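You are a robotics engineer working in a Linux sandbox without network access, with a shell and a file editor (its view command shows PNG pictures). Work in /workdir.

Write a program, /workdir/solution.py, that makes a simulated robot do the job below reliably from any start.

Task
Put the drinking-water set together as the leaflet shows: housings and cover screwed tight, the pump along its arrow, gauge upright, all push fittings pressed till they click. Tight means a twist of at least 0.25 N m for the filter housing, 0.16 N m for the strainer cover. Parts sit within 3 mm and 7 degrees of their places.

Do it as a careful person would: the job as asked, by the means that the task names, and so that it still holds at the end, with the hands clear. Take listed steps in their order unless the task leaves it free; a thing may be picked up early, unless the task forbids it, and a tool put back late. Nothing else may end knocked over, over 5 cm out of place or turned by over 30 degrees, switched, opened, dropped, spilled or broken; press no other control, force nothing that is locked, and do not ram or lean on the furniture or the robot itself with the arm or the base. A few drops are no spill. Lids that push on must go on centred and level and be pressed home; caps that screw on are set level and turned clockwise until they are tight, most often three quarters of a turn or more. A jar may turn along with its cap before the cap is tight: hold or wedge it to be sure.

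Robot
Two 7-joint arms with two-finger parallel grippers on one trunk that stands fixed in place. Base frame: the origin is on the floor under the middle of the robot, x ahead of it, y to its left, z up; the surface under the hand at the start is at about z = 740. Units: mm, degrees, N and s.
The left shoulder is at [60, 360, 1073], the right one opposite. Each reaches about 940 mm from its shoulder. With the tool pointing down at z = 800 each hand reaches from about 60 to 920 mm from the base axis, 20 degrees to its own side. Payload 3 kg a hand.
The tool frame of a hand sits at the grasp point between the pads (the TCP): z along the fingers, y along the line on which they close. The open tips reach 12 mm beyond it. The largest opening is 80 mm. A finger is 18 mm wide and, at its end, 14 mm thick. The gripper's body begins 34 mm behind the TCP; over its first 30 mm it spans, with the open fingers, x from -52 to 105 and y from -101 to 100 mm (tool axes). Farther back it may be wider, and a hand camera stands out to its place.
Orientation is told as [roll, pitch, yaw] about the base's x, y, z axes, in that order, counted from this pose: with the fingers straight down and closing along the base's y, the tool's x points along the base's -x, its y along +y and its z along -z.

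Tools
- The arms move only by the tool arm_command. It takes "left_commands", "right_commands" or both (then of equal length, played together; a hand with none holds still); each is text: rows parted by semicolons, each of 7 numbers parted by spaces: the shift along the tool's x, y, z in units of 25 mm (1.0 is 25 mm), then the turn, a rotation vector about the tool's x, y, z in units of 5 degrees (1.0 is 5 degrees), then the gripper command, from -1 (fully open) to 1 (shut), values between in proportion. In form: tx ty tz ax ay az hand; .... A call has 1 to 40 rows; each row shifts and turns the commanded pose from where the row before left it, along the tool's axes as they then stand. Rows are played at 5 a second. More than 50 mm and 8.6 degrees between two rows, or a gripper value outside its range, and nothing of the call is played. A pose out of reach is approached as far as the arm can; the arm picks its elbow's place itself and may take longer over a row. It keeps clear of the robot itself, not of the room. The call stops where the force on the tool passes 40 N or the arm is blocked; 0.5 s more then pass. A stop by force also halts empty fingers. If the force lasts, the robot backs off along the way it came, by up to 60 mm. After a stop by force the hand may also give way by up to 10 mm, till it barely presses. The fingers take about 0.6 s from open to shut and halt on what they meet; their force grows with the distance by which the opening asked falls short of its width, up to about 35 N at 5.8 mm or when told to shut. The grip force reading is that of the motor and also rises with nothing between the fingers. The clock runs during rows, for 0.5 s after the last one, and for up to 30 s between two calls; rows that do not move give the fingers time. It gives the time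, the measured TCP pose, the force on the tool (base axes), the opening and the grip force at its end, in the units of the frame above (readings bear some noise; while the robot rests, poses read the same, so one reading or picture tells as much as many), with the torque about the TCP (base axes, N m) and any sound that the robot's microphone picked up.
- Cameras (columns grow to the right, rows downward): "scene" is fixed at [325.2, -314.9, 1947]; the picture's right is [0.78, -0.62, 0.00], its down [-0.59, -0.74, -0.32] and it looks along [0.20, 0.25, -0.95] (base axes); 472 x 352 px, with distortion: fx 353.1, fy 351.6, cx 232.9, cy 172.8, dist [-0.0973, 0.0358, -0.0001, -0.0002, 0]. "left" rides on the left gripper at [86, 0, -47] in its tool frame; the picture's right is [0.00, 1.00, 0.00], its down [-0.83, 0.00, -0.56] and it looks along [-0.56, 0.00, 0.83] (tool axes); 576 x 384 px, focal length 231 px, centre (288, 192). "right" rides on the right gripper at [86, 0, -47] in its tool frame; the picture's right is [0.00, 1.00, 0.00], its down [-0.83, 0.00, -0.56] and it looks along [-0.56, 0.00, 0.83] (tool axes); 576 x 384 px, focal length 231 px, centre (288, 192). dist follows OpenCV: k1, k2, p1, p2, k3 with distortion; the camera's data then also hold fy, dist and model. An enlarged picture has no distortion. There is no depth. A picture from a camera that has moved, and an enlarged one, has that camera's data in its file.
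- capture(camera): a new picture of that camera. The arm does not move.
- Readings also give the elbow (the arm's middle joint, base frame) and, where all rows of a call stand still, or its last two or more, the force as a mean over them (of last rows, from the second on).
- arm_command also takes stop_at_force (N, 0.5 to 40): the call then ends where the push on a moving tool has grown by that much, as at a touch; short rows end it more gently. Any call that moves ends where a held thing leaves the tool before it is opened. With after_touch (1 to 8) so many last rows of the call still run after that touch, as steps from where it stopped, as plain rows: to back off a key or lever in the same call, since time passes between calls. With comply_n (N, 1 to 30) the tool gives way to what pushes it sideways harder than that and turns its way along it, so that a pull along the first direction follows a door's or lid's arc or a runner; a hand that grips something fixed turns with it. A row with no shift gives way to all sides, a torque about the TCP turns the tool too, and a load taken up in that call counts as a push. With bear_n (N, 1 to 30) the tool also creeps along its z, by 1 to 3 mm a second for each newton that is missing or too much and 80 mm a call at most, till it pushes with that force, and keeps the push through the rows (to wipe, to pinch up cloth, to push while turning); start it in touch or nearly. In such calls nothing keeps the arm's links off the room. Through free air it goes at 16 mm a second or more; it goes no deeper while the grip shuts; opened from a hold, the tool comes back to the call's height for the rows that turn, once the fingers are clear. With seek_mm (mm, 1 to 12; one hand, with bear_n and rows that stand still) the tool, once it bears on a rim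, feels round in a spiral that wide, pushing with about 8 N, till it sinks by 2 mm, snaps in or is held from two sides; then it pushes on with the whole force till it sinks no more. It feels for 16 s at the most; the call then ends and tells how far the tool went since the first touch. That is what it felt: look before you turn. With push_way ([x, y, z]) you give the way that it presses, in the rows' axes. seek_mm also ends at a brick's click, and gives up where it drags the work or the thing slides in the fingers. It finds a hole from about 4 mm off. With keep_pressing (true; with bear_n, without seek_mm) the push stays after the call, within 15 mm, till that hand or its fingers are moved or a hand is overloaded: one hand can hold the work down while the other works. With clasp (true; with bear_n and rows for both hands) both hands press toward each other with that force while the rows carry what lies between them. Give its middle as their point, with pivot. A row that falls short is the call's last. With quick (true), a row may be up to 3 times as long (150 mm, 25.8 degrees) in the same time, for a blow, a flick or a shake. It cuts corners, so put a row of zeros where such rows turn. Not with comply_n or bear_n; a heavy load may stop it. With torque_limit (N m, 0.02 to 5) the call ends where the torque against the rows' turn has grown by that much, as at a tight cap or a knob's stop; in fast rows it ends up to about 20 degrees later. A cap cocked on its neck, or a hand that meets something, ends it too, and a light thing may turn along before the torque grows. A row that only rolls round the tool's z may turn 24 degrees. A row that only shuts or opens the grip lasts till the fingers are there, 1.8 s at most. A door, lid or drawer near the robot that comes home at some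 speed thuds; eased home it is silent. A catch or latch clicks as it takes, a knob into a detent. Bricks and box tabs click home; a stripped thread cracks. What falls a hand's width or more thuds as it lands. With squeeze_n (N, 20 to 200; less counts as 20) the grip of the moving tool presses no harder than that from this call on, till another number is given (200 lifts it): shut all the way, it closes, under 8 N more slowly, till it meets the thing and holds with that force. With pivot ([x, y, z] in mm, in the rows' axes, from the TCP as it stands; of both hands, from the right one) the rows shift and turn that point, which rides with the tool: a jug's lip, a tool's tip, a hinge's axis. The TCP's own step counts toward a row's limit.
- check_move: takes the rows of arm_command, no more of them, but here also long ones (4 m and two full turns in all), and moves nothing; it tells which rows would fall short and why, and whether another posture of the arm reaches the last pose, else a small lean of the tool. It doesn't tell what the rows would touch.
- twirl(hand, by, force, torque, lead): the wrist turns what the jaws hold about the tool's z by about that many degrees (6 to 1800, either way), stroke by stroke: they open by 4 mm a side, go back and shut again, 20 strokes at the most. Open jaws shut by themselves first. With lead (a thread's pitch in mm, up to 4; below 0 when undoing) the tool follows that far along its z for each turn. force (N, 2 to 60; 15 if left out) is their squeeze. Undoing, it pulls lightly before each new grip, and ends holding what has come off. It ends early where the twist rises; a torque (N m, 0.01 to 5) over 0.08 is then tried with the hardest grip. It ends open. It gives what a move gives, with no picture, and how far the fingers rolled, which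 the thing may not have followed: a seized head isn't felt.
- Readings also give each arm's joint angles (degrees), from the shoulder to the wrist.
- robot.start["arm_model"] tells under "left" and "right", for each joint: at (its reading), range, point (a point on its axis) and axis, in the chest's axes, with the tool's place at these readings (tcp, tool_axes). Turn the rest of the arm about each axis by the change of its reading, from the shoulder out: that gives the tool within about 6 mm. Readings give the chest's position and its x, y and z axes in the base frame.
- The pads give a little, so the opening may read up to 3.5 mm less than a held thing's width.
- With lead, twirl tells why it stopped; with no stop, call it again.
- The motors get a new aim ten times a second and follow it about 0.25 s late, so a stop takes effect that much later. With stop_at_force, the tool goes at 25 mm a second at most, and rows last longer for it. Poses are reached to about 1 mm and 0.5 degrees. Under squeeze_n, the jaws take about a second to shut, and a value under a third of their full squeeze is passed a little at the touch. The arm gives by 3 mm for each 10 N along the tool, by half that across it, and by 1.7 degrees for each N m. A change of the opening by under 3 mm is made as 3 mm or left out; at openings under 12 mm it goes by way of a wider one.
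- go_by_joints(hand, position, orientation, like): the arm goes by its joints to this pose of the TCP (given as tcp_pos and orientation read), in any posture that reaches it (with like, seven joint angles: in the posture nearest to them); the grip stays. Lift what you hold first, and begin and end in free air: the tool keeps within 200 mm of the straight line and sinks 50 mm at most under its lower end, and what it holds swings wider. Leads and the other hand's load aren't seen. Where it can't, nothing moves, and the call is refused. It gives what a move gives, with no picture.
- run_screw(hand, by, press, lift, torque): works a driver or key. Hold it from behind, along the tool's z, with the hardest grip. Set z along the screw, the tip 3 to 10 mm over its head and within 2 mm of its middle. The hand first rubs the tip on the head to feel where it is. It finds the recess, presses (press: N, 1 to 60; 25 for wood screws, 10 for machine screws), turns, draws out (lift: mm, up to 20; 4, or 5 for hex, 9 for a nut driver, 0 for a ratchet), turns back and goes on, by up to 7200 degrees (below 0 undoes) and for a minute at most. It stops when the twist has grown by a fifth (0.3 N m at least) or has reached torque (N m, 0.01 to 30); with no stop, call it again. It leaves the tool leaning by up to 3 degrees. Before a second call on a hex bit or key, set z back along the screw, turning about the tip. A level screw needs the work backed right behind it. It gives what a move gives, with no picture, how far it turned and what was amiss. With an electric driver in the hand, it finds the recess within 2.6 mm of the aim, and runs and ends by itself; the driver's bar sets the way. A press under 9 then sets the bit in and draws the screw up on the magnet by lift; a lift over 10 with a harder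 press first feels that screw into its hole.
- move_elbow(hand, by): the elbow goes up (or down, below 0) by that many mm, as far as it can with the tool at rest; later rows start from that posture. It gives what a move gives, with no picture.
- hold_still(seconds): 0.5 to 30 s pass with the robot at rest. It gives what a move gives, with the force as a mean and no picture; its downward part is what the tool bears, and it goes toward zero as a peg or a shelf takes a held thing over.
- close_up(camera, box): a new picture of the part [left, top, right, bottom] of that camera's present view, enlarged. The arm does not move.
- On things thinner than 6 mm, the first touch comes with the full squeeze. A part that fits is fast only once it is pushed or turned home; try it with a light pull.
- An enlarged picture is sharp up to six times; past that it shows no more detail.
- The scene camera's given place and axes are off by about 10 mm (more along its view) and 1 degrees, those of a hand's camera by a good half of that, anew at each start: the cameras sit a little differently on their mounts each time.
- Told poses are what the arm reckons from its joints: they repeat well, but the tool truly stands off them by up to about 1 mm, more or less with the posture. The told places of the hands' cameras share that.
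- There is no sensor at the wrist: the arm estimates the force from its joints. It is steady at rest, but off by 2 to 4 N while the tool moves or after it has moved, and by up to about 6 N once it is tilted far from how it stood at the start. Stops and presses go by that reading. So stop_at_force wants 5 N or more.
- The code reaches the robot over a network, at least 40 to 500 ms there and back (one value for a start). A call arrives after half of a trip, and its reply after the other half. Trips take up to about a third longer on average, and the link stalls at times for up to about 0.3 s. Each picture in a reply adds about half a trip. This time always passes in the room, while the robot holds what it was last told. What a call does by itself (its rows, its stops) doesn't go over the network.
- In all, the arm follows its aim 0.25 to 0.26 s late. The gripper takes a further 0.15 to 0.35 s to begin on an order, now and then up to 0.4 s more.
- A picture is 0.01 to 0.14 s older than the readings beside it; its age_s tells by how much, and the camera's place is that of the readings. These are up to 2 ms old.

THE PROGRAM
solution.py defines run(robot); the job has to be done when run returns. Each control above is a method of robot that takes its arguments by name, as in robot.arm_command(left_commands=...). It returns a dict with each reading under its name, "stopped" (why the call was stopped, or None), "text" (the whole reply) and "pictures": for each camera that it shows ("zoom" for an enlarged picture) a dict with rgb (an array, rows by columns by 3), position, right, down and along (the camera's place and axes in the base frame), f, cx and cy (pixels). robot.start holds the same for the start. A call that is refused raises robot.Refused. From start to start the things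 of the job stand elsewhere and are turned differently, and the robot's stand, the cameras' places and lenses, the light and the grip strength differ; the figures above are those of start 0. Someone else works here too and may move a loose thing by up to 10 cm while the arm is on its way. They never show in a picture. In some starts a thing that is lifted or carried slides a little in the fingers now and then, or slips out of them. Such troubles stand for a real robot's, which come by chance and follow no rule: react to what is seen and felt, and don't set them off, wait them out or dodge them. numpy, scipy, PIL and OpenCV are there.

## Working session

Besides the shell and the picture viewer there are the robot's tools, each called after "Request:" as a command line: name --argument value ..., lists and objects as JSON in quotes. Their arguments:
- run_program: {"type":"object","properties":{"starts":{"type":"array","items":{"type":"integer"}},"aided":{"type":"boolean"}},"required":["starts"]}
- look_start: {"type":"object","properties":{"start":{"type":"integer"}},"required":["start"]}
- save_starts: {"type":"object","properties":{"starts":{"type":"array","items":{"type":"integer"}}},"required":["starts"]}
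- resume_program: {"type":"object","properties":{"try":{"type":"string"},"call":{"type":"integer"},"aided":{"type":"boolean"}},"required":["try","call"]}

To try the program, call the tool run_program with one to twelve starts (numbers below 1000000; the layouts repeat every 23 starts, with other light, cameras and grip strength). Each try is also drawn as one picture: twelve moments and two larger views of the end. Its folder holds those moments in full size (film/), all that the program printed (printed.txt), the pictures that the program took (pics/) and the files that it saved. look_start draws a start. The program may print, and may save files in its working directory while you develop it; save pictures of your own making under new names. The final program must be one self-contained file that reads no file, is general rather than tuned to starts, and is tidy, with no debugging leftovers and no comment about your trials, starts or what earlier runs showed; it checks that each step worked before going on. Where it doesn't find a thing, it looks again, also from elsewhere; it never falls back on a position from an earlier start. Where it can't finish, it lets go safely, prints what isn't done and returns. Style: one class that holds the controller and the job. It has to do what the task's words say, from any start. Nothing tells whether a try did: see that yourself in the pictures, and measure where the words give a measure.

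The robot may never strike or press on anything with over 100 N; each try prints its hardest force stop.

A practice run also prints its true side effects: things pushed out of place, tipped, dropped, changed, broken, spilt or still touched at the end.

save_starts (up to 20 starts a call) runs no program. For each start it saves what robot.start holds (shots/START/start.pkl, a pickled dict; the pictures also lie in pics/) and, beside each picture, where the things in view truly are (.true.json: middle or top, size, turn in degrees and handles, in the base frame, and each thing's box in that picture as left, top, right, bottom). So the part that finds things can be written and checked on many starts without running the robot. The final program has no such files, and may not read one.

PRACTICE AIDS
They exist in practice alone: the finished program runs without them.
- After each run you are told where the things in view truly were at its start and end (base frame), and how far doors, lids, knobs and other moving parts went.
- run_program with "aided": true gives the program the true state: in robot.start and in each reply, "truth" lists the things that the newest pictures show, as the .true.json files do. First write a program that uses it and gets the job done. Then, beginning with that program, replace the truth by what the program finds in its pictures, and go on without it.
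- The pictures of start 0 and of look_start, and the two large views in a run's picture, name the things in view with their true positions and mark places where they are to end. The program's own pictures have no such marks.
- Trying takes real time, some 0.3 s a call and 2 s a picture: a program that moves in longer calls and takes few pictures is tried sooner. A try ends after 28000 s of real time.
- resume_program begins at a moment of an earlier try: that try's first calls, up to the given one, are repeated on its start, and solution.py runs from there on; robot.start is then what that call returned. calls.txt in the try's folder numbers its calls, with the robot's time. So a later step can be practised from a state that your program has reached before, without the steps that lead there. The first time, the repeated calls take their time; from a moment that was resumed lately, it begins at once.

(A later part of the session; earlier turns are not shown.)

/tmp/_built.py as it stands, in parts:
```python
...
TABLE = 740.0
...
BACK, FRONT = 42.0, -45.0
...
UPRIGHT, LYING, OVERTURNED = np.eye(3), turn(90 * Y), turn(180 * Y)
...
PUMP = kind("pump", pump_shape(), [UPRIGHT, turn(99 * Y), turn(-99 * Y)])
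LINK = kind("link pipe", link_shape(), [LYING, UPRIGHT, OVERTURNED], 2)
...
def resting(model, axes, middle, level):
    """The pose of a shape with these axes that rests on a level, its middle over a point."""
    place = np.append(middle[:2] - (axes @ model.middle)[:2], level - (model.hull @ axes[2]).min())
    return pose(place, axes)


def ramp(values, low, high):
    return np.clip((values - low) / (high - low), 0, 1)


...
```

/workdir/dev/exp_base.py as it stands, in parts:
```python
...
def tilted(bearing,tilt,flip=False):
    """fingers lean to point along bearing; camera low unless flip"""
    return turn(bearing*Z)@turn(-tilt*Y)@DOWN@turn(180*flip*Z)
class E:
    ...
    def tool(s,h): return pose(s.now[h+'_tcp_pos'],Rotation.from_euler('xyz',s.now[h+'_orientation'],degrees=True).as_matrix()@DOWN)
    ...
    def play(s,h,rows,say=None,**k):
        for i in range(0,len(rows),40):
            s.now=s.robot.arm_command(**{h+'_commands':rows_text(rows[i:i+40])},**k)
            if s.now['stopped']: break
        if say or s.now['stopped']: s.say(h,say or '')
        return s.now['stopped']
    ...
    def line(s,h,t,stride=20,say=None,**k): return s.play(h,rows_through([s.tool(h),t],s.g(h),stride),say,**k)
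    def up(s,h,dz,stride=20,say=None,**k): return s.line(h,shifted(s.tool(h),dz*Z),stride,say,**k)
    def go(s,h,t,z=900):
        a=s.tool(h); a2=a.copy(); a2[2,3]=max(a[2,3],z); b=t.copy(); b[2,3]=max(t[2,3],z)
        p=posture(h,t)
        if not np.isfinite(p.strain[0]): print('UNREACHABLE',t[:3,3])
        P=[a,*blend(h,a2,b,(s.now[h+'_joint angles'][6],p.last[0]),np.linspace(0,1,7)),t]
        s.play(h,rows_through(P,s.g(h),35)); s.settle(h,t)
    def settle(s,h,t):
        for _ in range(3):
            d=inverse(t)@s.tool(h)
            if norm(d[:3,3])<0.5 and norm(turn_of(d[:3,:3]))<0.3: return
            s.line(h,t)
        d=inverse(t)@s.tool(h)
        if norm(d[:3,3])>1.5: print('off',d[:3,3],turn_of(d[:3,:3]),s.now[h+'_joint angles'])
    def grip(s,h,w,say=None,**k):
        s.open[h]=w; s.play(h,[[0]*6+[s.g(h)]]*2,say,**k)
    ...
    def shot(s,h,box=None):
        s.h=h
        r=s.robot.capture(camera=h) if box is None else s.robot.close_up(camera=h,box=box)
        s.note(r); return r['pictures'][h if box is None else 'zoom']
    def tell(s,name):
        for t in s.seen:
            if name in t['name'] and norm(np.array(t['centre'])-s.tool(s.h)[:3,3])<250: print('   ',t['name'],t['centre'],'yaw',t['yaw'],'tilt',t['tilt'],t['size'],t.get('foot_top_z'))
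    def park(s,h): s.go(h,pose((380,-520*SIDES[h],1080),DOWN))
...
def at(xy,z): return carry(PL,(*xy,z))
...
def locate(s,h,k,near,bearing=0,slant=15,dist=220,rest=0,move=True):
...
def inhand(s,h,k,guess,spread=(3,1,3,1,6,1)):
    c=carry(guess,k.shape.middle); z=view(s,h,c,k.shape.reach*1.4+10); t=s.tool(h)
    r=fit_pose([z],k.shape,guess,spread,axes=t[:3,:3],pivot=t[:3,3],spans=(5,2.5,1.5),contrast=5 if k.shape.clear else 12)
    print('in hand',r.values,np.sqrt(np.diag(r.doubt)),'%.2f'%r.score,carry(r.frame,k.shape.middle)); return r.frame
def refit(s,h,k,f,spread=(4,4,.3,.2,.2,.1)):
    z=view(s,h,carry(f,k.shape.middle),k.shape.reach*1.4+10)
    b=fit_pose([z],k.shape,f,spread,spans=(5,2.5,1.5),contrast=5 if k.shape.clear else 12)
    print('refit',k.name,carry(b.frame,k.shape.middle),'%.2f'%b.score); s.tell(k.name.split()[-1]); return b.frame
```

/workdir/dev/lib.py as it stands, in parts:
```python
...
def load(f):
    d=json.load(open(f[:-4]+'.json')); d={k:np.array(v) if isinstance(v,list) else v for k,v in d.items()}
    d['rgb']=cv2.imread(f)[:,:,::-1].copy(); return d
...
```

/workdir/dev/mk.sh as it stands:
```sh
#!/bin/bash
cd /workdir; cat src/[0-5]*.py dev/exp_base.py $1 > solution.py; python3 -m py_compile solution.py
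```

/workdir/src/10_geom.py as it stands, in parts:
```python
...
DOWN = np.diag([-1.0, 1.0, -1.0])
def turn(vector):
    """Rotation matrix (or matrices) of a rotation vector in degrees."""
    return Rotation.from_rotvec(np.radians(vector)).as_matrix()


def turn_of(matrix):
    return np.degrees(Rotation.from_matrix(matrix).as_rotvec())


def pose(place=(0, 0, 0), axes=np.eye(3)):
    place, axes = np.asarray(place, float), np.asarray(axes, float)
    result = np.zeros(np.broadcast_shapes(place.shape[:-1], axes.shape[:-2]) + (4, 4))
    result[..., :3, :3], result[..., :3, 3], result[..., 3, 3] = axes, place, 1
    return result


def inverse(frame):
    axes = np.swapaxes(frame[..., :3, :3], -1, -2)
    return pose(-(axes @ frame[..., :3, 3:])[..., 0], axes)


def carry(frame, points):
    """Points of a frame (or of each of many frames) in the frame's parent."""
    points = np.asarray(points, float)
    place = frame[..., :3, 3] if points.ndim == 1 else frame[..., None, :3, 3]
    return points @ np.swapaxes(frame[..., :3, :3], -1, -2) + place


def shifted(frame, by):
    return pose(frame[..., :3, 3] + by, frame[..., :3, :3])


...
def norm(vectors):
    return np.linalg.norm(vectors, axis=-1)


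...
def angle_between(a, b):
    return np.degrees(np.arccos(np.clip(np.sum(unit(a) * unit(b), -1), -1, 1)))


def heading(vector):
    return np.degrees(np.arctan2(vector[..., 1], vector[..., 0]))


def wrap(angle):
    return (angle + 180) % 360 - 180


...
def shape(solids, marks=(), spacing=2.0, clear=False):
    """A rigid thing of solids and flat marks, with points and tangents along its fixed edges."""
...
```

```bash
cd /workdir && cut -c1-220 runs/021_start0/printed.txt | head -32
```

```text
located strainer mesh [583.11 463.08 757.02] z [-0.  0.  1.] x [ 1. -0.  0.] [np.float64(0.67)]
    strainer mesh [583.0, 463.0, 757.0] yaw 6.0 tilt 0 [23.0, 22.0, 34.0] [740.0, 774.0]
gripped t475 [583.1, 462.4, 765.7] [0.2, -0.2, 0.1] F [-0.9, 2.0, -0.1] T [-0.33, -0.26, 0.32] w 22.3 17.5 j7 -16.4  
in hand [-0.48 -0.54  0.66  0.06 -1.08  0.  ] [0.44 0.17 0.22 0.47 0.54 1.  ] 0.51 [625.53  86.44 817.26]
    strainer mesh [625.0, 87.0, 818.0] yaw -24.0 tilt 0 [23.0, 22.0, 34.0] [801.0, 835.0]
down t486 [625.0, 87.0, 803.8] [0.0, 0.2, -29.0] F [-0.7, 0.6, 0.2] T [-0.03, -0.32, 0.21] w 22.3 17.2 j7 -0.2 stopped in row 16 (left hand): the force on the tool changed by as much as was asked; the commanded pose now 
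    strainer mesh [625.0, 87.0, 795.0] yaw -24.0 tilt 0 [23.0, 22.0, 34.0] [778.0, 812.0]
    strainer mesh [625.0, 87.0, 795.0] yaw -24.0 tilt 0 [23.0, 22.0, 34.0] [778.0, 812.0]
located strainer cover [529.09 -15.65 760.08] z [-0.88  0.48 -0.  ] x [ 0. -0. -1.] [np.float64(0.45), np.float64(0.59)]
    strainer cover [528.0, -16.0, 760.0] yaw -29.0 tilt 90 [40.0, 40.0, 56.0] [740.0, 780.0]
refit strainer cover [528.13 -16.02 759.94] 0.59
    strainer cover [528.0, -16.0, 760.0] yaw -29.0 tilt 90 [40.0, 40.0, 56.0] [740.0, 780.0]
gripped t514 [515.5, -9.5, 760.0] [0.0, 48.0, 151.3] F [-1.5, 3.4, -1.3] T [0.09, -0.01, 0.12] w 39.0 34.8 j7 -19.4  
lift t515 [516.0, -8.7, 859.8] [0.0, 47.9, 151.3] F [-0.1, -0.2, -0.5] T [0.47, 0.12, 0.15] w 39.0 35.5 j7 -25.6  
in hand [-1.82  0.    1.05  0.26  2.01 -0.25] [0.16 0.06 0.09 0.65 0.26 0.7 ] 0.57 [521.14 180.33 798.73]
    strainer cover [520.0, 180.0, 798.0] yaw 180.0 tilt 1 [40.0, 40.0, 56.0] [770.0, 826.0]
set down t528 [520.5, 179.3, 782.5] [0.0, -42.3, -0.1] F [-0.8, 1.8, -1.6] T [0.16, -0.2, 0.13] w 39.0 35.4 j7 -171.8 stopped in row 12 (left hand): the force on the tool changed by as much as was asked; the commanded po
open t529 [520.5, 179.2, 782.5] [0.0, -42.3, -0.2] F [-1.0, 1.5, -1.6] T [0.13, -0.19, 0.15] w 60.0 0.0 j7 -171.8  
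refit strainer cover [522.12 179.22 767.54] 0.46
    strainer cover [521.0, 179.0, 768.0] yaw 180.0 tilt 0 [40.0, 40.0, 56.0] [740.0, 796.0]
gripped t551 [521.7, 179.6, 784.8] [-0.1, 0.4, 0.2] F [0.7, 0.5, -0.8] T [-0.1, -0.01, 0.18] w 39.0 35.4 j7 -4.6  
in hand [-0.64  0.69 -0.09 -0.25  0.12  0.06] [0.18 0.07 0.09 0.13 0.14 0.94] 0.61 [625.79  87.7  848.45]
    strainer cover [624.0, 87.0, 849.0] yaw -160.0 tilt 1 [40.0, 40.0, 56.0] [820.0, 877.0]
down t563 [626.1, 87.5, 818.5] [0.1, 0.2, 19.9] F [0.7, 0.8, -0.7] T [-0.29, -0.31, 0.26] w 39.0 35.5 j7 23.7 stopped in row 27 (left hand): the force on the tool changed by as much as was asked; the commanded pose now l
    strainer cover [625.0, 87.0, 801.0] yaw -160.0 tilt 0 [40.0, 40.0, 56.0] [773.0, 829.0]
twirl t571 [625.1, 85.8, 816.5] [0.1, 0.0, -80.1] F [-1.0, 1.5, 1.5] T [-0.22, -0.52, -0.06] w 60.0 0.0 j7 -56.4  {'fingers rolled': 100.0, 'strokes': 2}
    strainer cover [625.0, 87.0, 800.0] yaw 100.0 tilt 0 [40.0, 40.0, 56.0] [772.0, 828.0]
twirl t582 [625.2, 86.9, 816.1] [-0.3, 0.1, -80.0] F [0.7, 0.5, -0.4] T [0.11, -0.01, 0.09] w 60.3 0.0 j7 -51.1  {'fingers rolled': 100.0, 'strokes': 2}
    strainer cover [625.0, 87.0, 800.0] yaw -1.0 tilt 0 [40.0, 40.0, 56.0] [772.0, 828.0]
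twirl t594 [625.1, 86.9, 815.9] [-0.1, -0.5, -80.1] F [-1.4, 1.1, -0.3] T [-0.02, -0.27, 0.15] w 60.6 0.0 j7 -48.0  {'fingers rolled': 100.0, 'strokes': 2}
    strainer cover [625.0, 87.0, 799.0] yaw -101.0 tilt 0 [40.0, 40.0, 56.0] [771.0, 827.0]
twirl t605 [625.3, 86.8, 814.7] [0.1, 0.1, -79.9] F [-1.5, 0.5, 0.1] T [-0.07, -0.46, 0.18] w 60.8 0.1 j7 -45.2  {'fingers rolled': 100.0, 'strokes': 2}
```

```bash
cd /workdir && tail -1 runs/021_start0/calls.txt
cat > dev/e2.py <<'EOF'
def run(robot):
    s=E(robot); h='left'; s.open[h]=60; s.up(h,120); s.park(h); h='right'
    k=PUMP; f=locate(s,h,k,(715,-421,765))
    yaw=heading(f[:3,0]); 
    t=pose(carry(f,(0,0,46)),tilted(yaw,0)); s.grip(h,80)
    s.go(h,shifted(t,40*Z)); f=refit(s,h,k,f,(3,3,.3,.2,.2,3)); t=pose(carry(f,(0,0,46)),tilted(heading(f[:3,0]),0))
    s.line(h,shifted(t,20*Z)); s.line(h,t,4,stop_at_force=10); s.settle(h,t); s.grip(h,0,'gripped')
    g=inverse(f)@s.tool(h)
    goal=pose(at((FRONT,0),0))
    s.go(h,shifted(goal@g,20*Z),930); f=inhand(s,h,k,s.tool(h)@inverse(g),(2,1,2,1,3,3)); s.tell('pump'); g=inverse(f)@s.tool(h)
    s.settle(h,shifted(goal@g,12*Z))
    s.line(h,shifted(goal@g,-4*Z),2,'down',stop_at_force=8); s.shot(h); s.tell('pump'); s.grip(h,80); s.up(h,80); s.shot(h); s.tell('pump')
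    refit(s,h,k,goal,(2,2,2,1,1,2))
    k=LINK; f=locate(s,h,k,(449,-337,748))
    d=-f[:3,2]
    def grasp(f):
        d=-f[:3,2]; return pose(carry(f,(0,0,28))*(1,1,0)+757*Z,tilted(heading(d),50,True))
    t=grasp(f); s.go(h,t@pose((0,0,-50))); f=refit(s,h,k,f,(3,3,.3,.2,.2,3)); t=grasp(f)
    s.line(h,t@pose((0,0,-25))); s.line(h,t,4,stop_at_force=10); s.settle(h,t); s.grip(h,0,'gripped')
    g=inverse(f)@s.tool(h); s.up(h,40,say='lift'); f=inhand(s,h,k,s.tool(h)@inverse(g)); s.tell('link'); g=inverse(f)@s.tool(h)
    goal=pose(at((FRONT,-55.5),36))
    if (goal@g)[0,2]<0: goal=goal@pose(axes=turn(180*Z))
    s.go(h,shifted(goal@g,22*Z),930); f=inhand(s,h,k,s.tool(h)@inverse(g)); s.tell('link'); g=inverse(f)@s.tool(h)
    s.line(h,shifted(goal@g,18*Z)); s.settle(h,shifted(goal@g,18*Z)); s.shot(h); s.tell('link')
    s.line(h,shifted(goal@g,0*Z),1.5,'down',stop_at_force=8); inhand(s,h,k,s.tool(h)@inverse(g)); s.tell('link')
    print(s.now['text'])
EOF
dev/mk.sh dev/e2.py
```

```text
300 693.9 s capture
```

```bash
cd /workdir && ls runs | tail -3 && tail -25 solution.py | cut -c1-150
```

```text
019_start0
020_start0
021_start0
    s=E(robot); h='left'; s.open[h]=60; s.up(h,120); s.park(h); h='right'
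    k=PUMP; f=locate(s,h,k,(715,-421,765))
    yaw=heading(f[:3,0]); 
    t=pose(carry(f,(0,0,46)),tilted(yaw,0)); s.grip(h,80)
    s.go(h,shifted(t,40*Z)); f=refit(s,h,k,f,(3,3,.3,.2,.2,3)); t=pose(carry(f,(0,0,46)),tilted(heading(f[:3,0]),0))
    s.line(h,shifted(t,20*Z)); s.line(h,t,4,stop_at_force=10); s.settle(h,t); s.grip(h,0,'gripped')
    g=inverse(f)@s.tool(h)
    goal=pose(at((FRONT,0),0))
    s.go(h,shifted(goal@g,20*Z),930); f=inhand(s,h,k,s.tool(h)@inverse(g),(2,1,2,1,3,3)); s.tell('pump'); g=inverse(f)@s.tool(h)
    s.settle(h,shifted(goal@g,12*Z))
    s.line(h,shifted(goal@g,-4*Z),2,'down',stop_at_force=8); s.shot(h); s.tell('pump'); s.grip(h,80); s.up(h,80); s.shot(h); s.tell('pump')
    refit(s,h,k,goal,(2,2,2,1,1,2))
    k=LINK; f=locate(s,h,k,(449,-337,748))
    d=-f[:3,2]
    def grasp(f):
        d=-f[:3,2]; return pose(carry(f,(0,0,28))*(1,1,0)+757*Z,tilted(heading(d),50,True))
    t=grasp(f); s.go(h,t@pose((0,0,-50))); f=refit(s,h,k,f,(3,3,.3,.2,.2,3)); t=grasp(f)
    s.line(h,t@pose((0,0,-25))); s.line(h,t,4,stop_at_force=10); s.settle(h,t); s.grip(h,0,'gripped')
    g=inverse(f)@s.tool(h); s.up(h,40,say='lift'); f=inhand(s,h,k,s.tool(h)@inverse(g)); s.tell('link'); g=inverse(f)@s.tool(h)
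    goal=pose(at((FRONT,-55.5),36))
    if (goal@g)[0,2]<0: goal=goal@pose(axes=turn(180*Z))
    s.go(h,shifted(goal@g,22*Z),930); f=inhand(s,h,k,s.tool(h)@inverse(g)); s.tell('link'); g=inverse(f)@s.tool(h)
    s.line(h,shifted(goal@g,18*Z)); s.settle(h,shifted(goal@g,18*Z)); s.shot(h); s.tell('link')
    s.line(h,shifted(goal@g,0*Z),1.5,'down',stop_at_force=8); inhand(s,h,k,s.tool(h)@inverse(g)); s.tell('link')
    print(s.now['text'])
```

Request:
resume_program --try "021_start0" --call 300 --aided true

```text
start 0: the program ran to its end; ended at 786 s after 63 calls; force stops 0; side effects: none; picture: runs/022_start0/film.png
truly, at the start (base frame, mm): seal ring middle [522.0, 329.0, 750.0], turned -96.0 degrees; white cartridge middle [604.0, 225.0, 775.0], turned -85.0 degrees; seal ring middle [612.0, 319.0, 750.0], turned -96.0 degrees; black cartridge middle [384.0, 249.0, 775.0], turned -12.0 degrees; seal ring middle [701.0, 309.0, 750.0], turned -96.0 degrees; orange cartridge middle [819.0, 322.0, 775.0], turned -74.0 degrees; strainer mesh middle [583.0, 463.0, 757.0], turned 6.0 degrees; filter housing middle [918.0, -346.0, 768.0], turned 166.0 degrees; filter housing middle [815.0, -208.0, 768.0], turned -89.0 degrees; filter housing middle [466.0, 149.0, 768.0], turned 35.0 degrees; strainer cover middle [528.0, -16.0, 760.0], turned -29.0 degrees; water pump middle [715.0, -421.0, 765.0], turned -146.0 degrees; link pipe middle [449.0, -337.0, 748.0], turned -78.0 degrees; blue hose tail middle [456.0, -80.0, 749.0], turned 45.0 degrees; link pipe middle [890.0, -476.0, 748.0], turned 110.0 degrees; green hose tail middle [817.0, -488.0, 749.0], turned 60.0 degrees
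truly, at the end (base frame, mm): seal ring middle [713.0, 38.0, 766.0], turned -92.0 degrees; white cartridge middle [712.0, 38.0, 819.0], turned -85.0 degrees; seal ring middle [713.0, -50.0, 766.0], turned -91.0 degrees; black cartridge middle [712.0, -50.0, 819.0], turned -13.0 degrees; seal ring middle [713.0, -139.0, 766.0], turned -125.0 degrees; orange cartridge middle [712.0, -138.0, 819.0], turned -110.0 degrees; strainer mesh middle [625.0, 87.0, 795.0], turned -24.0 degrees; filter housing middle [918.0, -346.0, 768.0], turned 166.0 degrees; filter housing middle [815.0, -208.0, 768.0], turned -89.0 degrees; filter housing middle [712.0, 38.0, 821.0], turned -157.0 degrees; strainer cover middle [625.0, 87.0, 792.0], turned -160.0 degrees; water pump middle [625.0, -50.0, 790.0], turned -90.0 degrees; link pipe middle [449.0, -337.0, 748.0], turned -78.0 degrees; blue hose tail middle [456.0, -80.0, 749.0], turned 45.0 degrees; link pipe middle [890.0, -476.0, 748.0], turned 110.0 degrees; green hose tail middle [817.0, -488.0, 749.0], turned 60.0 degrees
.14]
off [ 92.08  -0.21 -52.47] [ -4.54 -12.51  41.87] [-56.7, -86.0, 97.7, 173.8, 132.1, 70.4, -208.8]
refit link pipe [ 449.02 -337.85  747.97] 0.65
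    link pipe [449.0, -337.0, 748.0] yaw -78.0 tilt 90 [71.0, 16.0, 39.0] [740.0, 756.0]
off [ 65.52  -4.84 -74.07] [-4.28 -8.81 30.4 ] [-49.5, -98.4, 118.8, 173.2, 152.8, 71.4, -208.8]
gripped t760 [425.5, -337.9, 854.7] [-22.2, 34.7, 154.1] F [-0.9, 0.4, 0.2] T [0.07, 0.01, -0.01] w 0.0 27.4 j7 -208.8  
lift t761 [426.3, -337.0, 862.8] [-22.2, 34.7, 154.1] F [-1.5, 0.1, -3.0] T [0.12, -0.29, -0.03] w 0.0 27.0 j7 -208.2  
in hand [-4.55  1.34  5.61 -0.87 -0.08 -0.64] [1.36 0.75 0.85 0.36 0.8  0.34] 0.67 [ 449.17 -337.86  748.68]
    link pipe [449.0, -337.0, 748.0] yaw -78.0 tilt 90 [71.0, 16.0, 39.0] [740.0, 756.0]
off [ -68.31 -214.98  -69.46] [ 14.75   0.21 167.79] [-47.5, -98.5, 116.1, 173.4, 148.7, 70.1, -208.6]
in hand [-2.41  1.89  1.45 -1.32  0.63  0.  ] [1.46 0.82 0.91 0.36 0.8  0.36] 0.58 [ 449.03 -337.48  749.43]
    link pipe [449.0, -337.0, 748.0] yaw -78.0 tilt 90 [71.0, 16.0, 39.0] [740.0, 756.0]
off [ -67.87 -205.6   -66.71] [ 14.86   0.99 164.31] [-44.5, -98.5, 116.6, 173.2, 146.9, 67.7, -208.6]
    link pipe [449.0, -337.0, 748.0] yaw -78.0 tilt 90 [71.0, 16.0, 39.0] [740.0, 756.0]
down t786 [404.4, -242.9, 866.0] [19.6, 37.8, -161.0] F [-1.6, 0.3, -0.8] T [-0.07, 0.08, -0.06] w 0.0 27.0 j7 -208.7  
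in hand [ 0.22  0.22 -0.65 -0.49  1.3  -0.3 ] [2.02 0.86 1.26 0.42 1.02 0.48] 0.12 [ 441.27 -303.52  770.97]
    link pipe [449.0, -337.0, 748.0] yaw -78.0 tilt 90 [71.0, 16.0, 39.0] [740.0, 756.0]
time: 785.5
left_tcp_pos: [379.9, 520.6, 1080.7]
left_orientation: [-0.1, -0.3, -0.2]
left_force: [-0.9, 0.4, 0.1]
left_ft_torque: [-0.02, -0.23, 0.14]
left_grip_width: 60.0
left_finger_force: 0.0
left_joint angles: [-20.6, -34.9, -5.6, 150.5, -3.3, 64.2, -24.0]
left_elbow: [-49.1, 328.0, 1379.0]
right_tcp_pos: [404.4, -242.9, 866.0]
right_orientation: [19.6, 37.8, -161.0]
right_force: [-1.6, 0.3, -0.8]
right_ft_torque: [-0.07, 0.08, -0.06]
right_grip_width: 0.0
right_finger_force: 27.0
right_joint angles: [-25.7, -99.0, 119.4, 168.0, 124.0, 51.3, -208.7]
right_elbow: [-183.8, -162.1, 984.1]
right hand out of reach, approached as far as the arm can: row 2 (row 2: joint 2, 7 at its end (1 is at the shoulder); short by 4.0 mm and 1.0 degrees)
right joints allow a turn about the tool's z of: [360.0, 0.0]
chest position: [0.0, -0.0, 1072.9]
chest axes: [[1.0, 0.0, 0.0], [0.0, 1.0, 0.0], [0.0, 0.0, 1.0]]
```

```bash
cd /workdir && cut -c1-220 runs/022_start0/printed.txt | head -24; python3 -c "
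import pickle,numpy as np
np.set_printoptions(precision=3,suppress=True)
for n in (0,1):
  s=pickle.load(open('shots/%d/start.pkl'%n,'rb'))
  print(s.keys())
  for h in ('left','right'):
    m=s['arm_model'][h]; print(h, m if not isinstance(m,dict) else '')
    if isinstance(m,dict):
        for k,v in m.items(): print('  ',k,v)
  print(s['chest position'],s['chest axes'])
"
```

```text
located pump [ 715.01 -420.21  764.8 ] z [-0.  0.  1.] x [ 0.56 -0.83  0.  ] [np.float64(0.64)]
    water pump [715.0, -421.0, 765.0] yaw -146.0 tilt 0 [86.0, 44.0, 50.0] [740.0, 790.0]
refit pump [ 715.03 -420.44  764.58] 0.41
    water pump [715.0, -421.0, 765.0] yaw -146.0 tilt 0 [86.0, 44.0, 50.0] [740.0, 790.0]
gripped t723 [715.6, -420.3, 786.4] [0.0, -0.1, -55.9] F [0.2, 2.4, 7.8] T [-0.39, 0.28, -0.19] w 73.8 35.2 j7 41.3  
in hand [-0.24  1.27  0.41  0.85 -3.55  0.22] [0.19 0.11 0.13 0.26 0.29 0.3 ] 0.36 [626.38 -49.05 807.71]
    water pump [625.0, -50.0, 809.0] yaw -90.0 tilt 0 [86.0, 44.0, 50.0] [784.0, 834.0]
down t733 [625.9, -51.1, 812.8] [1.0, 2.9, 0.5] F [1.1, 2.0, 1.0] T [-0.02, -0.28, 0.04] w 73.8 35.3 j7 25.1 stopped in row 8 (right hand): the force on the tool changed by as much as was asked; the commanded pose now li
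    water pump [625.0, -51.0, 791.0] yaw -90.0 tilt 2 [86.0, 44.0, 50.0] [765.0, 818.0]
    water pump [625.0, -50.0, 790.0] yaw -90.0 tilt 0 [86.0, 44.0, 50.0] [765.0, 815.0]
refit pump [626.01 -49.62 788.65] 0.56
    water pump [625.0, -50.0, 790.0] yaw -90.0 tilt 0 [86.0, 44.0, 50.0] [765.0, 815.0]
located link pipe [ 449.9  -336.6   748.02] z [-0.98 -0.22 -0.  ] x [ 0. -0. -1.] [np.float64(0.67)]
    link pipe [449.0, -337.0, 748.0] yaw -78.0 tilt 90 [71.0, 16.0, 39.0] [740.0, 756.0]
UNREACHABLE [ 404.2  -346.7   789.14]
off [ 92.08  -0.21 -52.47] [ -4.54 -12.51  41.87] [-56.7, -86.0, 97.7, 173.8, 132.1, 70.4, -208.8]
refit link pipe [ 449.02 -337.85  747.97] 0.65
    link pipe [449.0, -337.0, 748.0] yaw -78.0 tilt 90 [71.0, 16.0, 39.0] [740.0, 756.0]
off [ 65.52  -4.84 -74.07] [-4.28 -8.81 30.4 ] [-49.5, -98.4, 118.8, 173.2, 152.8, 71.4, -208.8]
gripped t760 [425.5, -337.9, 854.7] [-22.2, 34.7, 154.1] F [-0.9, 0.4, 0.2] T [0.07, 0.01, -0.01] w 0.0 27.4 j7 -208.8  
lift t761 [426.3, -337.0, 862.8] [-22.2, 34.7, 154.1] F [-1.5, 0.1, -3.0] T [0.12, -0.29, -0.03] w 0.0 27.0 j7 -208.2  
in hand [-4.55  1.34  5.61 -0.87 -0.08 -0.64] [1.36 0.75 0.85 0.36 0.8  0.34] 0.67 [ 449.17 -337.86  748.68]
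    link pipe [449.0, -337.0, 748.0] yaw -78.0 tilt 90 [71.0, 16.0, 39.0] [740.0, 756.0]
off [ -68.31 -214.98  -69.46] [ 14.75   0.21 167.79] [-47.5, -98.5, 116.1, 173.4, 148.7, 70.1, -208.6]
dict_keys(['stopped', 'text', 'time', 'left_tcp_pos', 'left_orientation', 'left_force', 'left_ft_torque', 'left_grip_width', 'left_finger_force', 'left_joint angles', 'left_elbow', 'right_tcp_pos', 'right_orientation', 'right_force', 'right_ft_torque', 'right_grip_width', 'right_finger_force', 'right_joint angles', 'right_elbow', 'chest position', 'chest axes', 'pictures', 'arm_model'])
left 
   at [3.97, 6.15, 4.32, 119.95, -0.58, 53.92, 8.6]
   range [[-164.0, 164.0], [-99.0, 99.0], [-164.0, 164.0], [6.0, 174.0], [-164.0, 164.0], [-33.0, 179.0], [-209.0, 119.0]]
   point [[60.0, 360.0, 0.0], [60.0, 360.0, 0.0], [93.7, 357.7, 314.2], [174.9, 345.8, 305.4], [529.9, 292.9, 145.9], [529.9, 292.9, 145.9], [616.9, 279.7, 38.9]]
   axis [[0.0, 0.0, -1.0], [0.0693, 0.9976, 0.0], [-0.1068, 0.0074, -0.9943], [0.1439, 0.9896, -0.0081], [-0.7991, 0.121, 0.5889], [0.1497, 0.9887, 0.0], [-0.0001, 0.0, 1.0]]
   slides [False, False, False, False, False, False, False]
   tcp [616.9, 279.7, -61.1]
   tool_axes [[-1.0, 0.0002, -0.0001], [0.0002, 1.0, 0.0], [0.0001, 0.0, -1.0]]
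right 
   at [8.81, -3.14, 4.85, 126.1, 0.32, 57.03, 13.5]
   range [[-164.0, 164.0], [-99.0, 99.0], [-164.0, 164.0], [6.0, 174.0], [-164.0, 164.0], [-33.0, 179.0], [-209.0, 119.0]]
   point [[60.0, -360.0, 0.0], [60.0, -360.0, 0.0], [42.9, -362.7, 315.5], [122.9, -343.2, 320.0], [479.8, -257.2, 180.3], [479.8, -257.2, 180.3], [565.3, -236.7, 73.3]]
   axis [[0.0, 0.0, 1.0], [-0.1531, 0.9882, 0.0], [-0.0541, -0.0084, 0.9985], [-0.236, 0.9717, -0.0046], [0.8158, 0.1956, -0.5442], [-0.2331, 0.9725, 0.0001], [-0.0001, 0.0001, -1.0]]
   slides [False, False, False, False, False, False, False]
   tcp [565.3, -236.7, -26.7]
   tool_axes [[-1.0, 0.0004, 0.0001], [0.0004, 1.0, 0.0001], [-0.0001, 0.0001, -1.0]]
[0.0, -0.0, 1072.9] [[1.0, -0.0002, 0.0], [0.0002, 1.0, 0.0], [0.0, 0.0, 1.0]]
dict_keys(['stopped', 'text', 'time', 'left_tcp_pos', 'left_orientation', 'left_force', 'left_ft_torque', 'left_grip_width', 'left_finger_force', 'left_joint angles', 'left_elbow', 'right_tcp_pos', 'right_orientation', 'right_force', 'right_ft_torque', 'right_grip_width', 'right_finger_force', 'right_joint angles', 'right_elbow', 'chest position', 'chest axes', 'pictures', 'arm_model'])
left 
   at [4.22, 2.02, 3.89, 112.33, -0.16, 65.7, 8.14]
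   range [[-164.0, 164.0], [-99.0, 99.0], [-164.0, 164.0], [6.0, 174.0], [-164.0, 164.0], [-33.0, 179.0], [-209.0, 119.0]]
   point [[60.0, 360.0, 0.0], [60.0, 360.0, 0.0], [71.1, 359.2, 315.8], [152.7, 347.5, 312.9], [532.7, 293.2, 229.8], [532.7, 293.2, 229.8], [619.8, 280.7, 122.7]]
   axis [[0.0, 0.0, -1.0], [0.0737, 0.9973, 0.0], [-0.0351, 0.0026, -0.9994], [0.1411, 0.99, -0.0024], [-0.9019, 0.1295, 0.4122], [0.1423, 0.9898, 0.0002], [0.0006, -0.0003, 1.0]]
   slides [False, False, False, False, False, False, False]
   tcp [619.7, 280.7, 22.7]
   tool_axes [[-1.0, 0.0007, 0.0006], [0.0007, 1.0, 0.0003], [-0.0006, 0.0003, -1.0]]
right 
   at [13.8, 1.49, 4.18, 112.4, -0.07, 66.16, 18.15]
   range [[-164.0, 164.0], [-99.0, 99.0], [-164.0, 164.0], [6.0, 174.0], [-164.0, 164.0], [-33.0, 179.0], [-209.0, 119.0]]
   point [[60.0, -360.0, 0.0], [60.0, -360.0, 0.0], [68.0, -358.0, 315.9], [146.4, -332.6, 313.8], [512.1, -213.7, 233.7], [512.1, -213.7, 233.7], [595.7, -186.4, 126.6]]
   axis [[0.0, 0.0, 1.0], [-0.2385, 0.9711, 0.0], [0.0252, 0.0062, 0.9997], [-0.3087, 0.9511, 0.0019], [0.8694, 0.283, -0.4049], [-0.3092, 0.951, 0.0008], [-0.001, 0.0005, -1.0]]
   slides [False, False, False, False, False, False, False]
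   tcp [595.6, -186.4, 26.6]
   tool_axes [[-1.0, 0.0024, 0.001], [0.0024, 1.0, 0.0005], [-0.001, 0.0005, -1.0]]
[-0.0, -0.1, 1073.1] [[1.0, -0.0002, 0.0], [0.0002, 1.0, 0.0], [0.0, 0.0, 1.0]]
```

```bash
cd /workdir
cp src/50_arm.py /tmp/50_old.py
cat > src/50_arm.py <<'EOF'
# ---------------------------------------------------------------- the arms

SIDES = {"left": -1, "right": 1}
SHOULDERS = {"left": np.array([60.0, 360.0, 1073.0]), "right": np.array([60.0, -360.0, 1073.0])}
UPPER_ARM, FOREARM = np.array([82.5, 0, 316]), np.array([-82.5, 0, 384])
WRIST_OFFSET, HAND_LENGTH = 88.0, 207.0
LIMITS = np.array([[-164, -99, -164, 40, -164, -33, -209], [164, 99, 164, 174, 164, 179, 119]], float)
EASY_JOINTS, EASY_RANGE = np.array([0, 15, 0, 105, 0, 65, -45]), np.array([110, 90, 60, 100, 100, 90, 190])


def about(axis, angles):
    """Rotation matrices about y (axis 1) or z (axis 2)."""
    radians = np.radians(angles)
    result = np.zeros(np.shape(angles) + (3, 3))
    a, b = (axis + 1) % 3, (axis + 2) % 3
    result[..., axis, axis] = 1
    result[..., a, a] = result[..., b, b] = np.cos(radians)
    result[..., b, a], result[..., a, b] = np.sin(radians), -np.sin(radians)
    return result


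def arm_at(hand, joints):
    """The elbow, the wrist and the tool's pose at given joint readings."""
    q = np.moveaxis(joints * np.where(np.arange(7) % 2, 1, SIDES[hand]), -1, 0)
    upper = about(2, q[0]) @ about(1, q[1]) @ about(2, q[2])
    lower = upper @ about(1, q[3])
    last = lower @ about(2, q[4]) @ about(1, q[5])
    elbow = SHOULDERS[hand] + upper @ UPPER_ARM
    wrist = elbow + lower @ FOREARM
    return Record(elbow=elbow, wrist=wrist, tool=pose(wrist + last @ (-WRIST_OFFSET, 0, HAND_LENGTH), last @ about(2, q[6])))


def posture(hand, tools, like=None):
    """For each tool pose the easiest joint readings, or those nearest to others, and their strain (inf: out of reach)."""
    tools = np.reshape(tools, (-1, 1, 4, 4))
    seventh = np.arange(LIMITS[0, 6] + 8, LIMITS[1, 6] - 5, 5.0)
    last = tools[..., :3, :3] @ about(2, -SIDES[hand] * seventh)
    back = SHOULDERS[hand] - tools[..., :3, 3] + last @ (-WRIST_OFFSET, 0, HAND_LENGTH)
    x, y, z = np.moveaxis((back[..., None] * last).sum(-2), -1, 0)
    cosine = (norm(back) ** 2 - norm(UPPER_ARM) ** 2 - norm(FOREARM) ** 2) / (2 * norm(UPPER_ARM) * norm(FOREARM))
    fourth = np.degrees(np.arccos(np.clip(cosine, -1, 1))) + angle_between(UPPER_ARM, FOREARM)
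    u, _, w = np.moveaxis(-FOREARM - about(1, -fourth) @ UPPER_ARM, -1, 0)
    swing = np.degrees(np.arcsin(np.clip(-y / u, -1, 1)))
    options = []
    for fifth in (swing, wrap(180 - swing)):
        sixth = wrap(np.degrees(np.arctan2(u * np.cos(np.radians(fifth)), w) - np.arctan2(x, z)) - 70) + 70
        upper = last @ about(1, -sixth) @ about(2, -fifth) @ about(1, -fourth)
        first, third = heading(upper[..., 2]), heading(upper[..., 2, :] * (-1, 1, 1))
        flip = np.abs(first) + np.abs(third) > 180
        second = np.degrees(np.arccos(np.clip(upper[..., 2, 2], -1, 1))) * (1 - 2 * flip)
        joints = np.stack([SIDES[hand] * wrap(first + 180 * flip), second, SIDES[hand] * wrap(third + 180 * flip), fourth,
                           SIDES[hand] * fifth, sixth, seventh + 0 * x], -1)
        room = np.minimum(joints - LIMITS[0], LIMITS[1] - joints)
        elbow_height = upper[..., 2, :] @ UPPER_ARM
        strain = (((joints - EASY_JOINTS) / EASY_RANGE) ** 2 + 3 * ramp(room, 25, 0) ** 2).sum(-1) + 3 * ramp(elbow_height, 150, 0) ** 2
        possible = (np.abs(y) < np.abs(u)) & (room.min(-1) > 2) & (elbow_height > 0)
        options.append((joints, np.where(possible, strain, np.inf)))
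    joints, strain = (np.concatenate(part, 1) for part in zip(*options))
    choice = strain if like is None else 0.2 * strain + (((joints - np.reshape(like, (-1, 1, 7))) / 40) ** 2).sum(-1)
    best = np.arange(len(tools)), choice.argmin(1)
    return Record(joints=joints[best], strain=strain[best])


def rows_through(poses, grip, stride=45.0, swing=8.0):
    """Command rows that lead straight from each pose to the next."""
    rows = []
    for start, end in zip(poses, poses[1:]):
        shift, twist = end[:3, 3] - start[:3, 3], turn_of(start[:3, :3].T @ end[:3, :3])
        count = int(max(1, np.ceil(norm(shift) / stride), np.ceil(norm(twist) / swing)))
        for i in range(count):
            axes = start[:3, :3] @ turn(twist * i / count)
            rows.append([*(axes.T @ shift / count / 25), *(twist / count / 5), grip])
    return rows


def rows_text(rows):
    return "; ".join(" ".join(f"{value:.4f}" for value in row) for row in rows)


CAMERA_AT, CAMERA_TILT = np.array([86.0, 0.0, -47.0]), 34.2


def looking(point, bearing, slant, distance, above=10.0):
    """The tool pose whose camera sees a point from a bearing and a slant, so many degrees above its middle."""
    axes = turn(bearing * Z) @ turn((CAMERA_TILT - above - slant) * Y) @ DOWN
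    eye = np.asarray(point, float) + turn(bearing * Z) @ turn(-slant * Y) @ (distance * Z)
    return pose(eye - axes @ CAMERA_AT, axes)


EOF
cat > /tmp/t10.py <<'EOF'
import sys; sys.path.insert(0,'/workdir/dev')
from lib import *
def T(p,o): return pose(p,Rotation.from_euler('xyz',o,degrees=True).as_matrix()@DOWN)
for h,q,p,o in (('left',[4.0, 6.1, 4.3, 120.0, -0.6, 53.9, 8.6],[617.0, 279.5, 1011.9],[0,0,0]),('right',[-25.7, -99.0, 119.4, 168.0, 124.0, 51.3, -208.7],[404.4, -242.9, 866.0],[19.6, 37.8, -161.0]),('left',[24.5, 25.0, 20.1, 140.8, -91.6, 54.7, -19.6],[434.0, 116.7, 783.8],[1.7, 48.4, -144.4]),('left',[-20.6, -34.9, -5.6, 150.5, -3.3, 64.2, -24.0],[379.9, 520.6, 1080.7],[-.1,-.3,-.2])):
    a=arm_at(h,np.array(q)); d=inverse(T(p,o))@a.tool; r=posture(h,T(p,o)); e=inverse(T(p,o))@arm_at(h,r.joints[0]).tool
    print(d[:3,3],turn_of(d[:3,:3]),a.elbow,r.joints,r.strain,e[:3,3],turn_of(e[:3,:3]))
def tilted(bearing,tilt,flip=False): return turn(bearing*Z)@turn(-tilt*Y)@DOWN@turn(180*flip*Z)
for p in ((625,-105,830),(675,-5,830),(675,-205,830),(500,250-500,825),(450,-337,757),(762,0,860),(762,0,960)):
  for b,t,f in ((0,0,0),(0,40,0),(0,50,1),(180,50,1),(90,50,1),(-90,50,1)):
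    r=posture('right',pose(p,tilted(b,t,f))); print(p,b,t,f,r.joints[0].round(),r.strain.round(1))
t=time.time(); r=posture('right',np.tile(pose((600,0,800),DOWN),(2000,1,1))); print(time.time()-t)
EOF
python3 /tmp/t10.py
```

```text
[ 0.24  0.25 -0.12] [-0.03 -0.02  0.03] [ 174.67  345.78 1378.47] [[  0.16   6.21   8.24 119.93  -1.1   53.93   9.  ]] [0.15] [ 0. -0. -0.] [0. 0. 0.]
[-0.   -0.2  -0.02] [ 0.04 -0.07 -0.07] [-184.36 -162.63  983.57] [[  18.96   -5.63    0.8   163.18 -125.63   24.89  -51.  ]] [3.16] [-0. -0. -0.] [-0. -0. -0.]
[ 0.5  -0.59  0.59] [ 0.11  0.03 -0.08] [ 233.66  249.7  1326.65] [[ 73.1   26.42 -27.8  141.13 -80.44  36.41 -21.  ]] [1.57] [ 0.  0. -0.] [-0. -0. -0.]
[ 0.08 -0.24  0.61] [0.06 0.1  0.03] [ -49.04  327.62 1379.14] [[-24.63 -34.83  -1.94 150.51  -0.99  64.08 -26.  ]] [0.59] [0. 0. 0.] [-0. -0. -0.]
(625, -105, 830) 0 0 0 [ 25.  32.  -0. 112.   0.  36.  24.] [0.3]
(625, -105, 830) 0 40 0 [ 59.  40. -26. 128.  33. -18.   9.] [2.2]
(625, -105, 830) 0 50 1 [  15.   30.   10.  119. -129.   28.  -36.] [1.9]
(625, -105, 830) 180 50 1 [ 18.  68.   2.  47.  14. 113.  19.] [4.4]
(625, -105, 830) 90 50 1 [ 12.  34.   4. 113.  75.  48.  44.] [0.9]
(625, -105, 830) -90 50 1 [ 34.  49.   3.  83. -40.  85. -36.] [0.5]
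(675, -5, 830) 0 0 0 [32. 46. -2. 87.  2. 48. 29.] [0.4]
(675, -5, 830) 0 40 0 [ 69.  52. -38. 110.  11.  -3.  39.] [1.7]
(675, -5, 830) 0 50 1 [  26.   41.    5.  101. -109.   26.  -51.] [1.5]
(675, -5, 830) 180 50 1 [  12.   99. -103.   27.  -90.  224. -201.] [inf]
(675, -5, 830) 90 50 1 [ 5. 46. 22. 97. 60. 37. 59.] [1.]
(675, -5, 830) -90 50 1 [  43.  102.   65.   27.   90.  245. -201.] [inf]
(675, -205, 830) 0 0 0 [ 14.  34.  -0. 108.   0.  38.  14.] [0.2]
(675, -205, 830) 0 40 0 [ 36.  38. -17. 128.  16. -22.   9.] [2.2]
(675, -205, 830) 0 50 1 [  -4.   33.   17.  116. -142.   23.  -36.] [2.4]
(675, -205, 830) 180 50 1 [  11.  102. -102.   27.  -90.  228. -201.] [inf]
(675, -205, 830) 90 50 1 [-12.  39.  18. 107.  56.  49.  49.] [0.8]
(675, -205, 830) -90 50 1 [ 26.  48.  -0.  87. -45.  77. -41.] [0.4]
(500, -250, 825) 0 0 0 [ 14.  13.  -0. 146.   0.  21.  14.] [0.5]
(500, -250, 825) 0 40 0 [104.  56. -66. 146. 144.  25. -81.] [4.9]
(500, -250, 825) 0 50 1 [  -9.   14.   23.  149. -155.   35.  -16.] [4.2]
(500, -250, 825) 180 50 1 [  4.  36.   7. 107.   5.  87.   9.] [0.2]
(500, -250, 825) 90 50 1 [-16.  20.  16. 140.  69.  49.  29.] [0.9]
(500, -250, 825) -90 50 1 [ 29.  25.  -1. 128. -47.  66. -26.] [0.4]
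(450, -337, 757) 0 0 0 [ 13.  21.  -5. 154.  19.   5. -11.] [0.9]
(450, -337, 757) 0 40 0 [ 95.  63. -58. 154. 162.  41. -96.] [7.8]
(450, -337, 757) 0 50 1 [ -22.   58.   22.  157.    5.  -83. -201.] [inf]
(450, -337, 757) 180 50 1 [  7.  38.  -4. 118.   5.  75.  -1.] [0.2]
(450, -337, 757) 90 50 1 [-11.  28.  -1. 141.  69.  54.  14.] [0.7]
(450, -337, 757) -90 50 1 [ 25.  29.  -6. 139. -60.  53. -16.] [0.6]
(762, 0, 860) 0 0 0 [24. 62.  5. 53. -5. 66. 29.] [2.2]
(762, 0, 860) 0 40 0 [ 37.  49. -14.  88. -46.  12.  74.] [1.3]
(762, 0, 860) 0 50 1 [ 32.  49.  -8.  85. -87.  16. -71.] [1.4]
(762, 0, 860) 180 50 1 [  12.   96. -105.   27.  -90.  221. -201.] [inf]
(762, 0, 860) 90 50 1 [17. 55.  5. 74. 60. 51. 69.] [1.2]
(762, 0, 860) -90 50 1 [  44.  101.   65.   27.   90.  244. -201.] [inf]
(762, 0, 960) 0 0 0 [24. 56.  7. 48. -6. 76. 29.] [2.4]
(762, 0, 960) 0 40 0 [ 35.  38.  -9.  92. -41.  19.  64.] [1.]
(762, 0, 960) 0 50 1 [ 27.  38.  -0.  91. -77.  20. -86.] [1.]
(762, 0, 960) 180 50 1 [  14.   91. -108.   27.  -90.  214. -201.] [inf]
(762, 0, 960) 90 50 1 [ 8. 46. 16. 77. 48. 51. 79.] [1.]
(762, 0, 960) -90 50 1 [  46.   96.   69.   27.   90.  237. -201.] [inf]
0.18561315536499023
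```

```bash
cd /workdir && sed -n '322,340p' runs/022_start0/calls.txt && python3 - <<'EOF'
s=open('dev/exp_base.py').read()
a=s.index("    def go(s,h,t,z=900):"); b=s.index("    def settle")
s=s[:a]+'''    def go(s,h,t,z=900,joints=False):
        a=s.tool(h); a2=a.copy(); a2[2,3]=max(a[2,3],z); b=t.copy(); b[2,3]=max(t[2,3],z)
        p=posture(h,t); q=posture(h,b,p.joints).joints[0]
        if not np.isfinite(p.strain[0]): raise Exception('UNREACHABLE %s'%t[:3,3])
        s.line(h,a2,35); t0=s.now['time']
        if joints:
            s.now=s.robot.go_by_joints(hand=h,position=b[:3,3].tolist(),orientation=Rotation.from_matrix(b[:3,:3]@DOWN).as_euler('xyz',degrees=True).tolist(),like=q.tolist())
        else:
            q0=np.array(s.now[h+'_joint angles']); P=arm_at(h,q0+np.linspace(0,1,9)[1:,None]*(q-q0)).tool; P[:,2,3]=np.linspace(a2[2,3],b[2,3],9)[1:]
            s.play(h,rows_through([s.tool(h),*P],s.g(h),35))
        d=inverse(b)@s.tool(h); print('go','J' if joints else 'R','%.1fs'%(s.now['time']-t0),q.round(),np.round(s.now[h+'_joint angles']),'%.1f %.1f'%(norm(d[:3,3]),norm(turn_of(d[:3,:3]))),s.now['stopped'] or '')
        s.line(h,t,35); s.settle(h,t)
'''+s[b:]
s+='''
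def link_grasp(f,z=28,tilt=50):
    d=-f[:3,2]; return pose(carry(f,(0,0,z))*(1,1,0)+757*Z,tilted(heading(d),tilt,True))
def relay(s,h,k,f,z,spot,yaw,height=754):
    d=-f[:3,2]; ts=[pose(carry(f,(0,0,z))*(1,1,0)+height*Z,tilted(heading(d),0,fl)) for fl in (0,1)]
    f2=resting(k.shape,turn(yaw*Z)@LYING,np.array(spot,float),TABLE)
    t=min(ts,key=lambda t:posture(h,t).strain[0]+posture(h,f2@inverse(f)@t).strain[0]); g=inverse(f)@t
    s.go(h,shifted(t,30*Z)); s.line(h,t,6,stop_at_force=10); s.settle(h,t); s.grip(h,0,'gripped')
    s.go(h,shifted(f2@g,10*Z),850); s.line(h,shifted(f2@g,-1*Z),3,'laid',stop_at_force=6); s.grip(h,80); s.up(h,40); return f2
'''
open('dev/exp_base.py','w').write(s)
EOF
cat > dev/e2.py <<'EOF'
def run(robot):
    s=E(robot); h='right'
    k=LINK; f=locate(s,h,k,(449,-337,748))
    f=relay(s,h,k,f,26,(450,-230),0)
    t=link_grasp(f); s.go(h,shifted(t,40*Z),joints=True); f=refit(s,h,k,f,(3,3,.3,.2,.2,3)); t=link_grasp(f)
    s.line(h,shifted(t,20*Z)); s.line(h,t,4,stop_at_force=10); s.settle(h,t); s.grip(h,0,'gripped')
    g=inverse(f)@s.tool(h); s.up(h,40,say='lift'); f=inhand(s,h,k,s.tool(h)@inverse(g)); s.tell('link'); g=inverse(f)@s.tool(h)
    goal=pose(at((FRONT,-55.5),38))
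    if (goal@g)[0,2]<0: goal=goal@pose(axes=turn(180*Z))
    s.go(h,shifted(goal@g,22*Z),930); f=inhand(s,h,k,s.tool(h)@inverse(g)); s.tell('link'); g=inverse(f)@s.tool(h)
    s.line(h,shifted(goal@g,18*Z)); s.settle(h,shifted(goal@g,18*Z)); s.shot(h); s.tell('link')
    s.line(h,shifted(goal@g,0*Z),1.5,'down',stop_at_force=8); inhand(s,h,k,s.tool(h)@inverse(g)); s.tell('link')
EOF
dev/mk.sh dev/e2.py
```

```text
322 728.3 s arm_command
323 729.1 s arm_command
324 729.3 s close_up
325 730.3 s arm_command
326 732.7 s arm_command
327 732.8 s capture
328 734.4 s arm_command
329 735.8 s arm_command
330 736.0 s capture
331 736.3 s close_up
332 739.9 s arm_command
333 740.9 s arm_command
334 741.1 s capture
335 741.5 s close_up
336 749.5 s arm_command
337 750.4 s arm_command
338 751.2 s arm_command
339 752.1 s arm_command
340 752.3 s close_up
```

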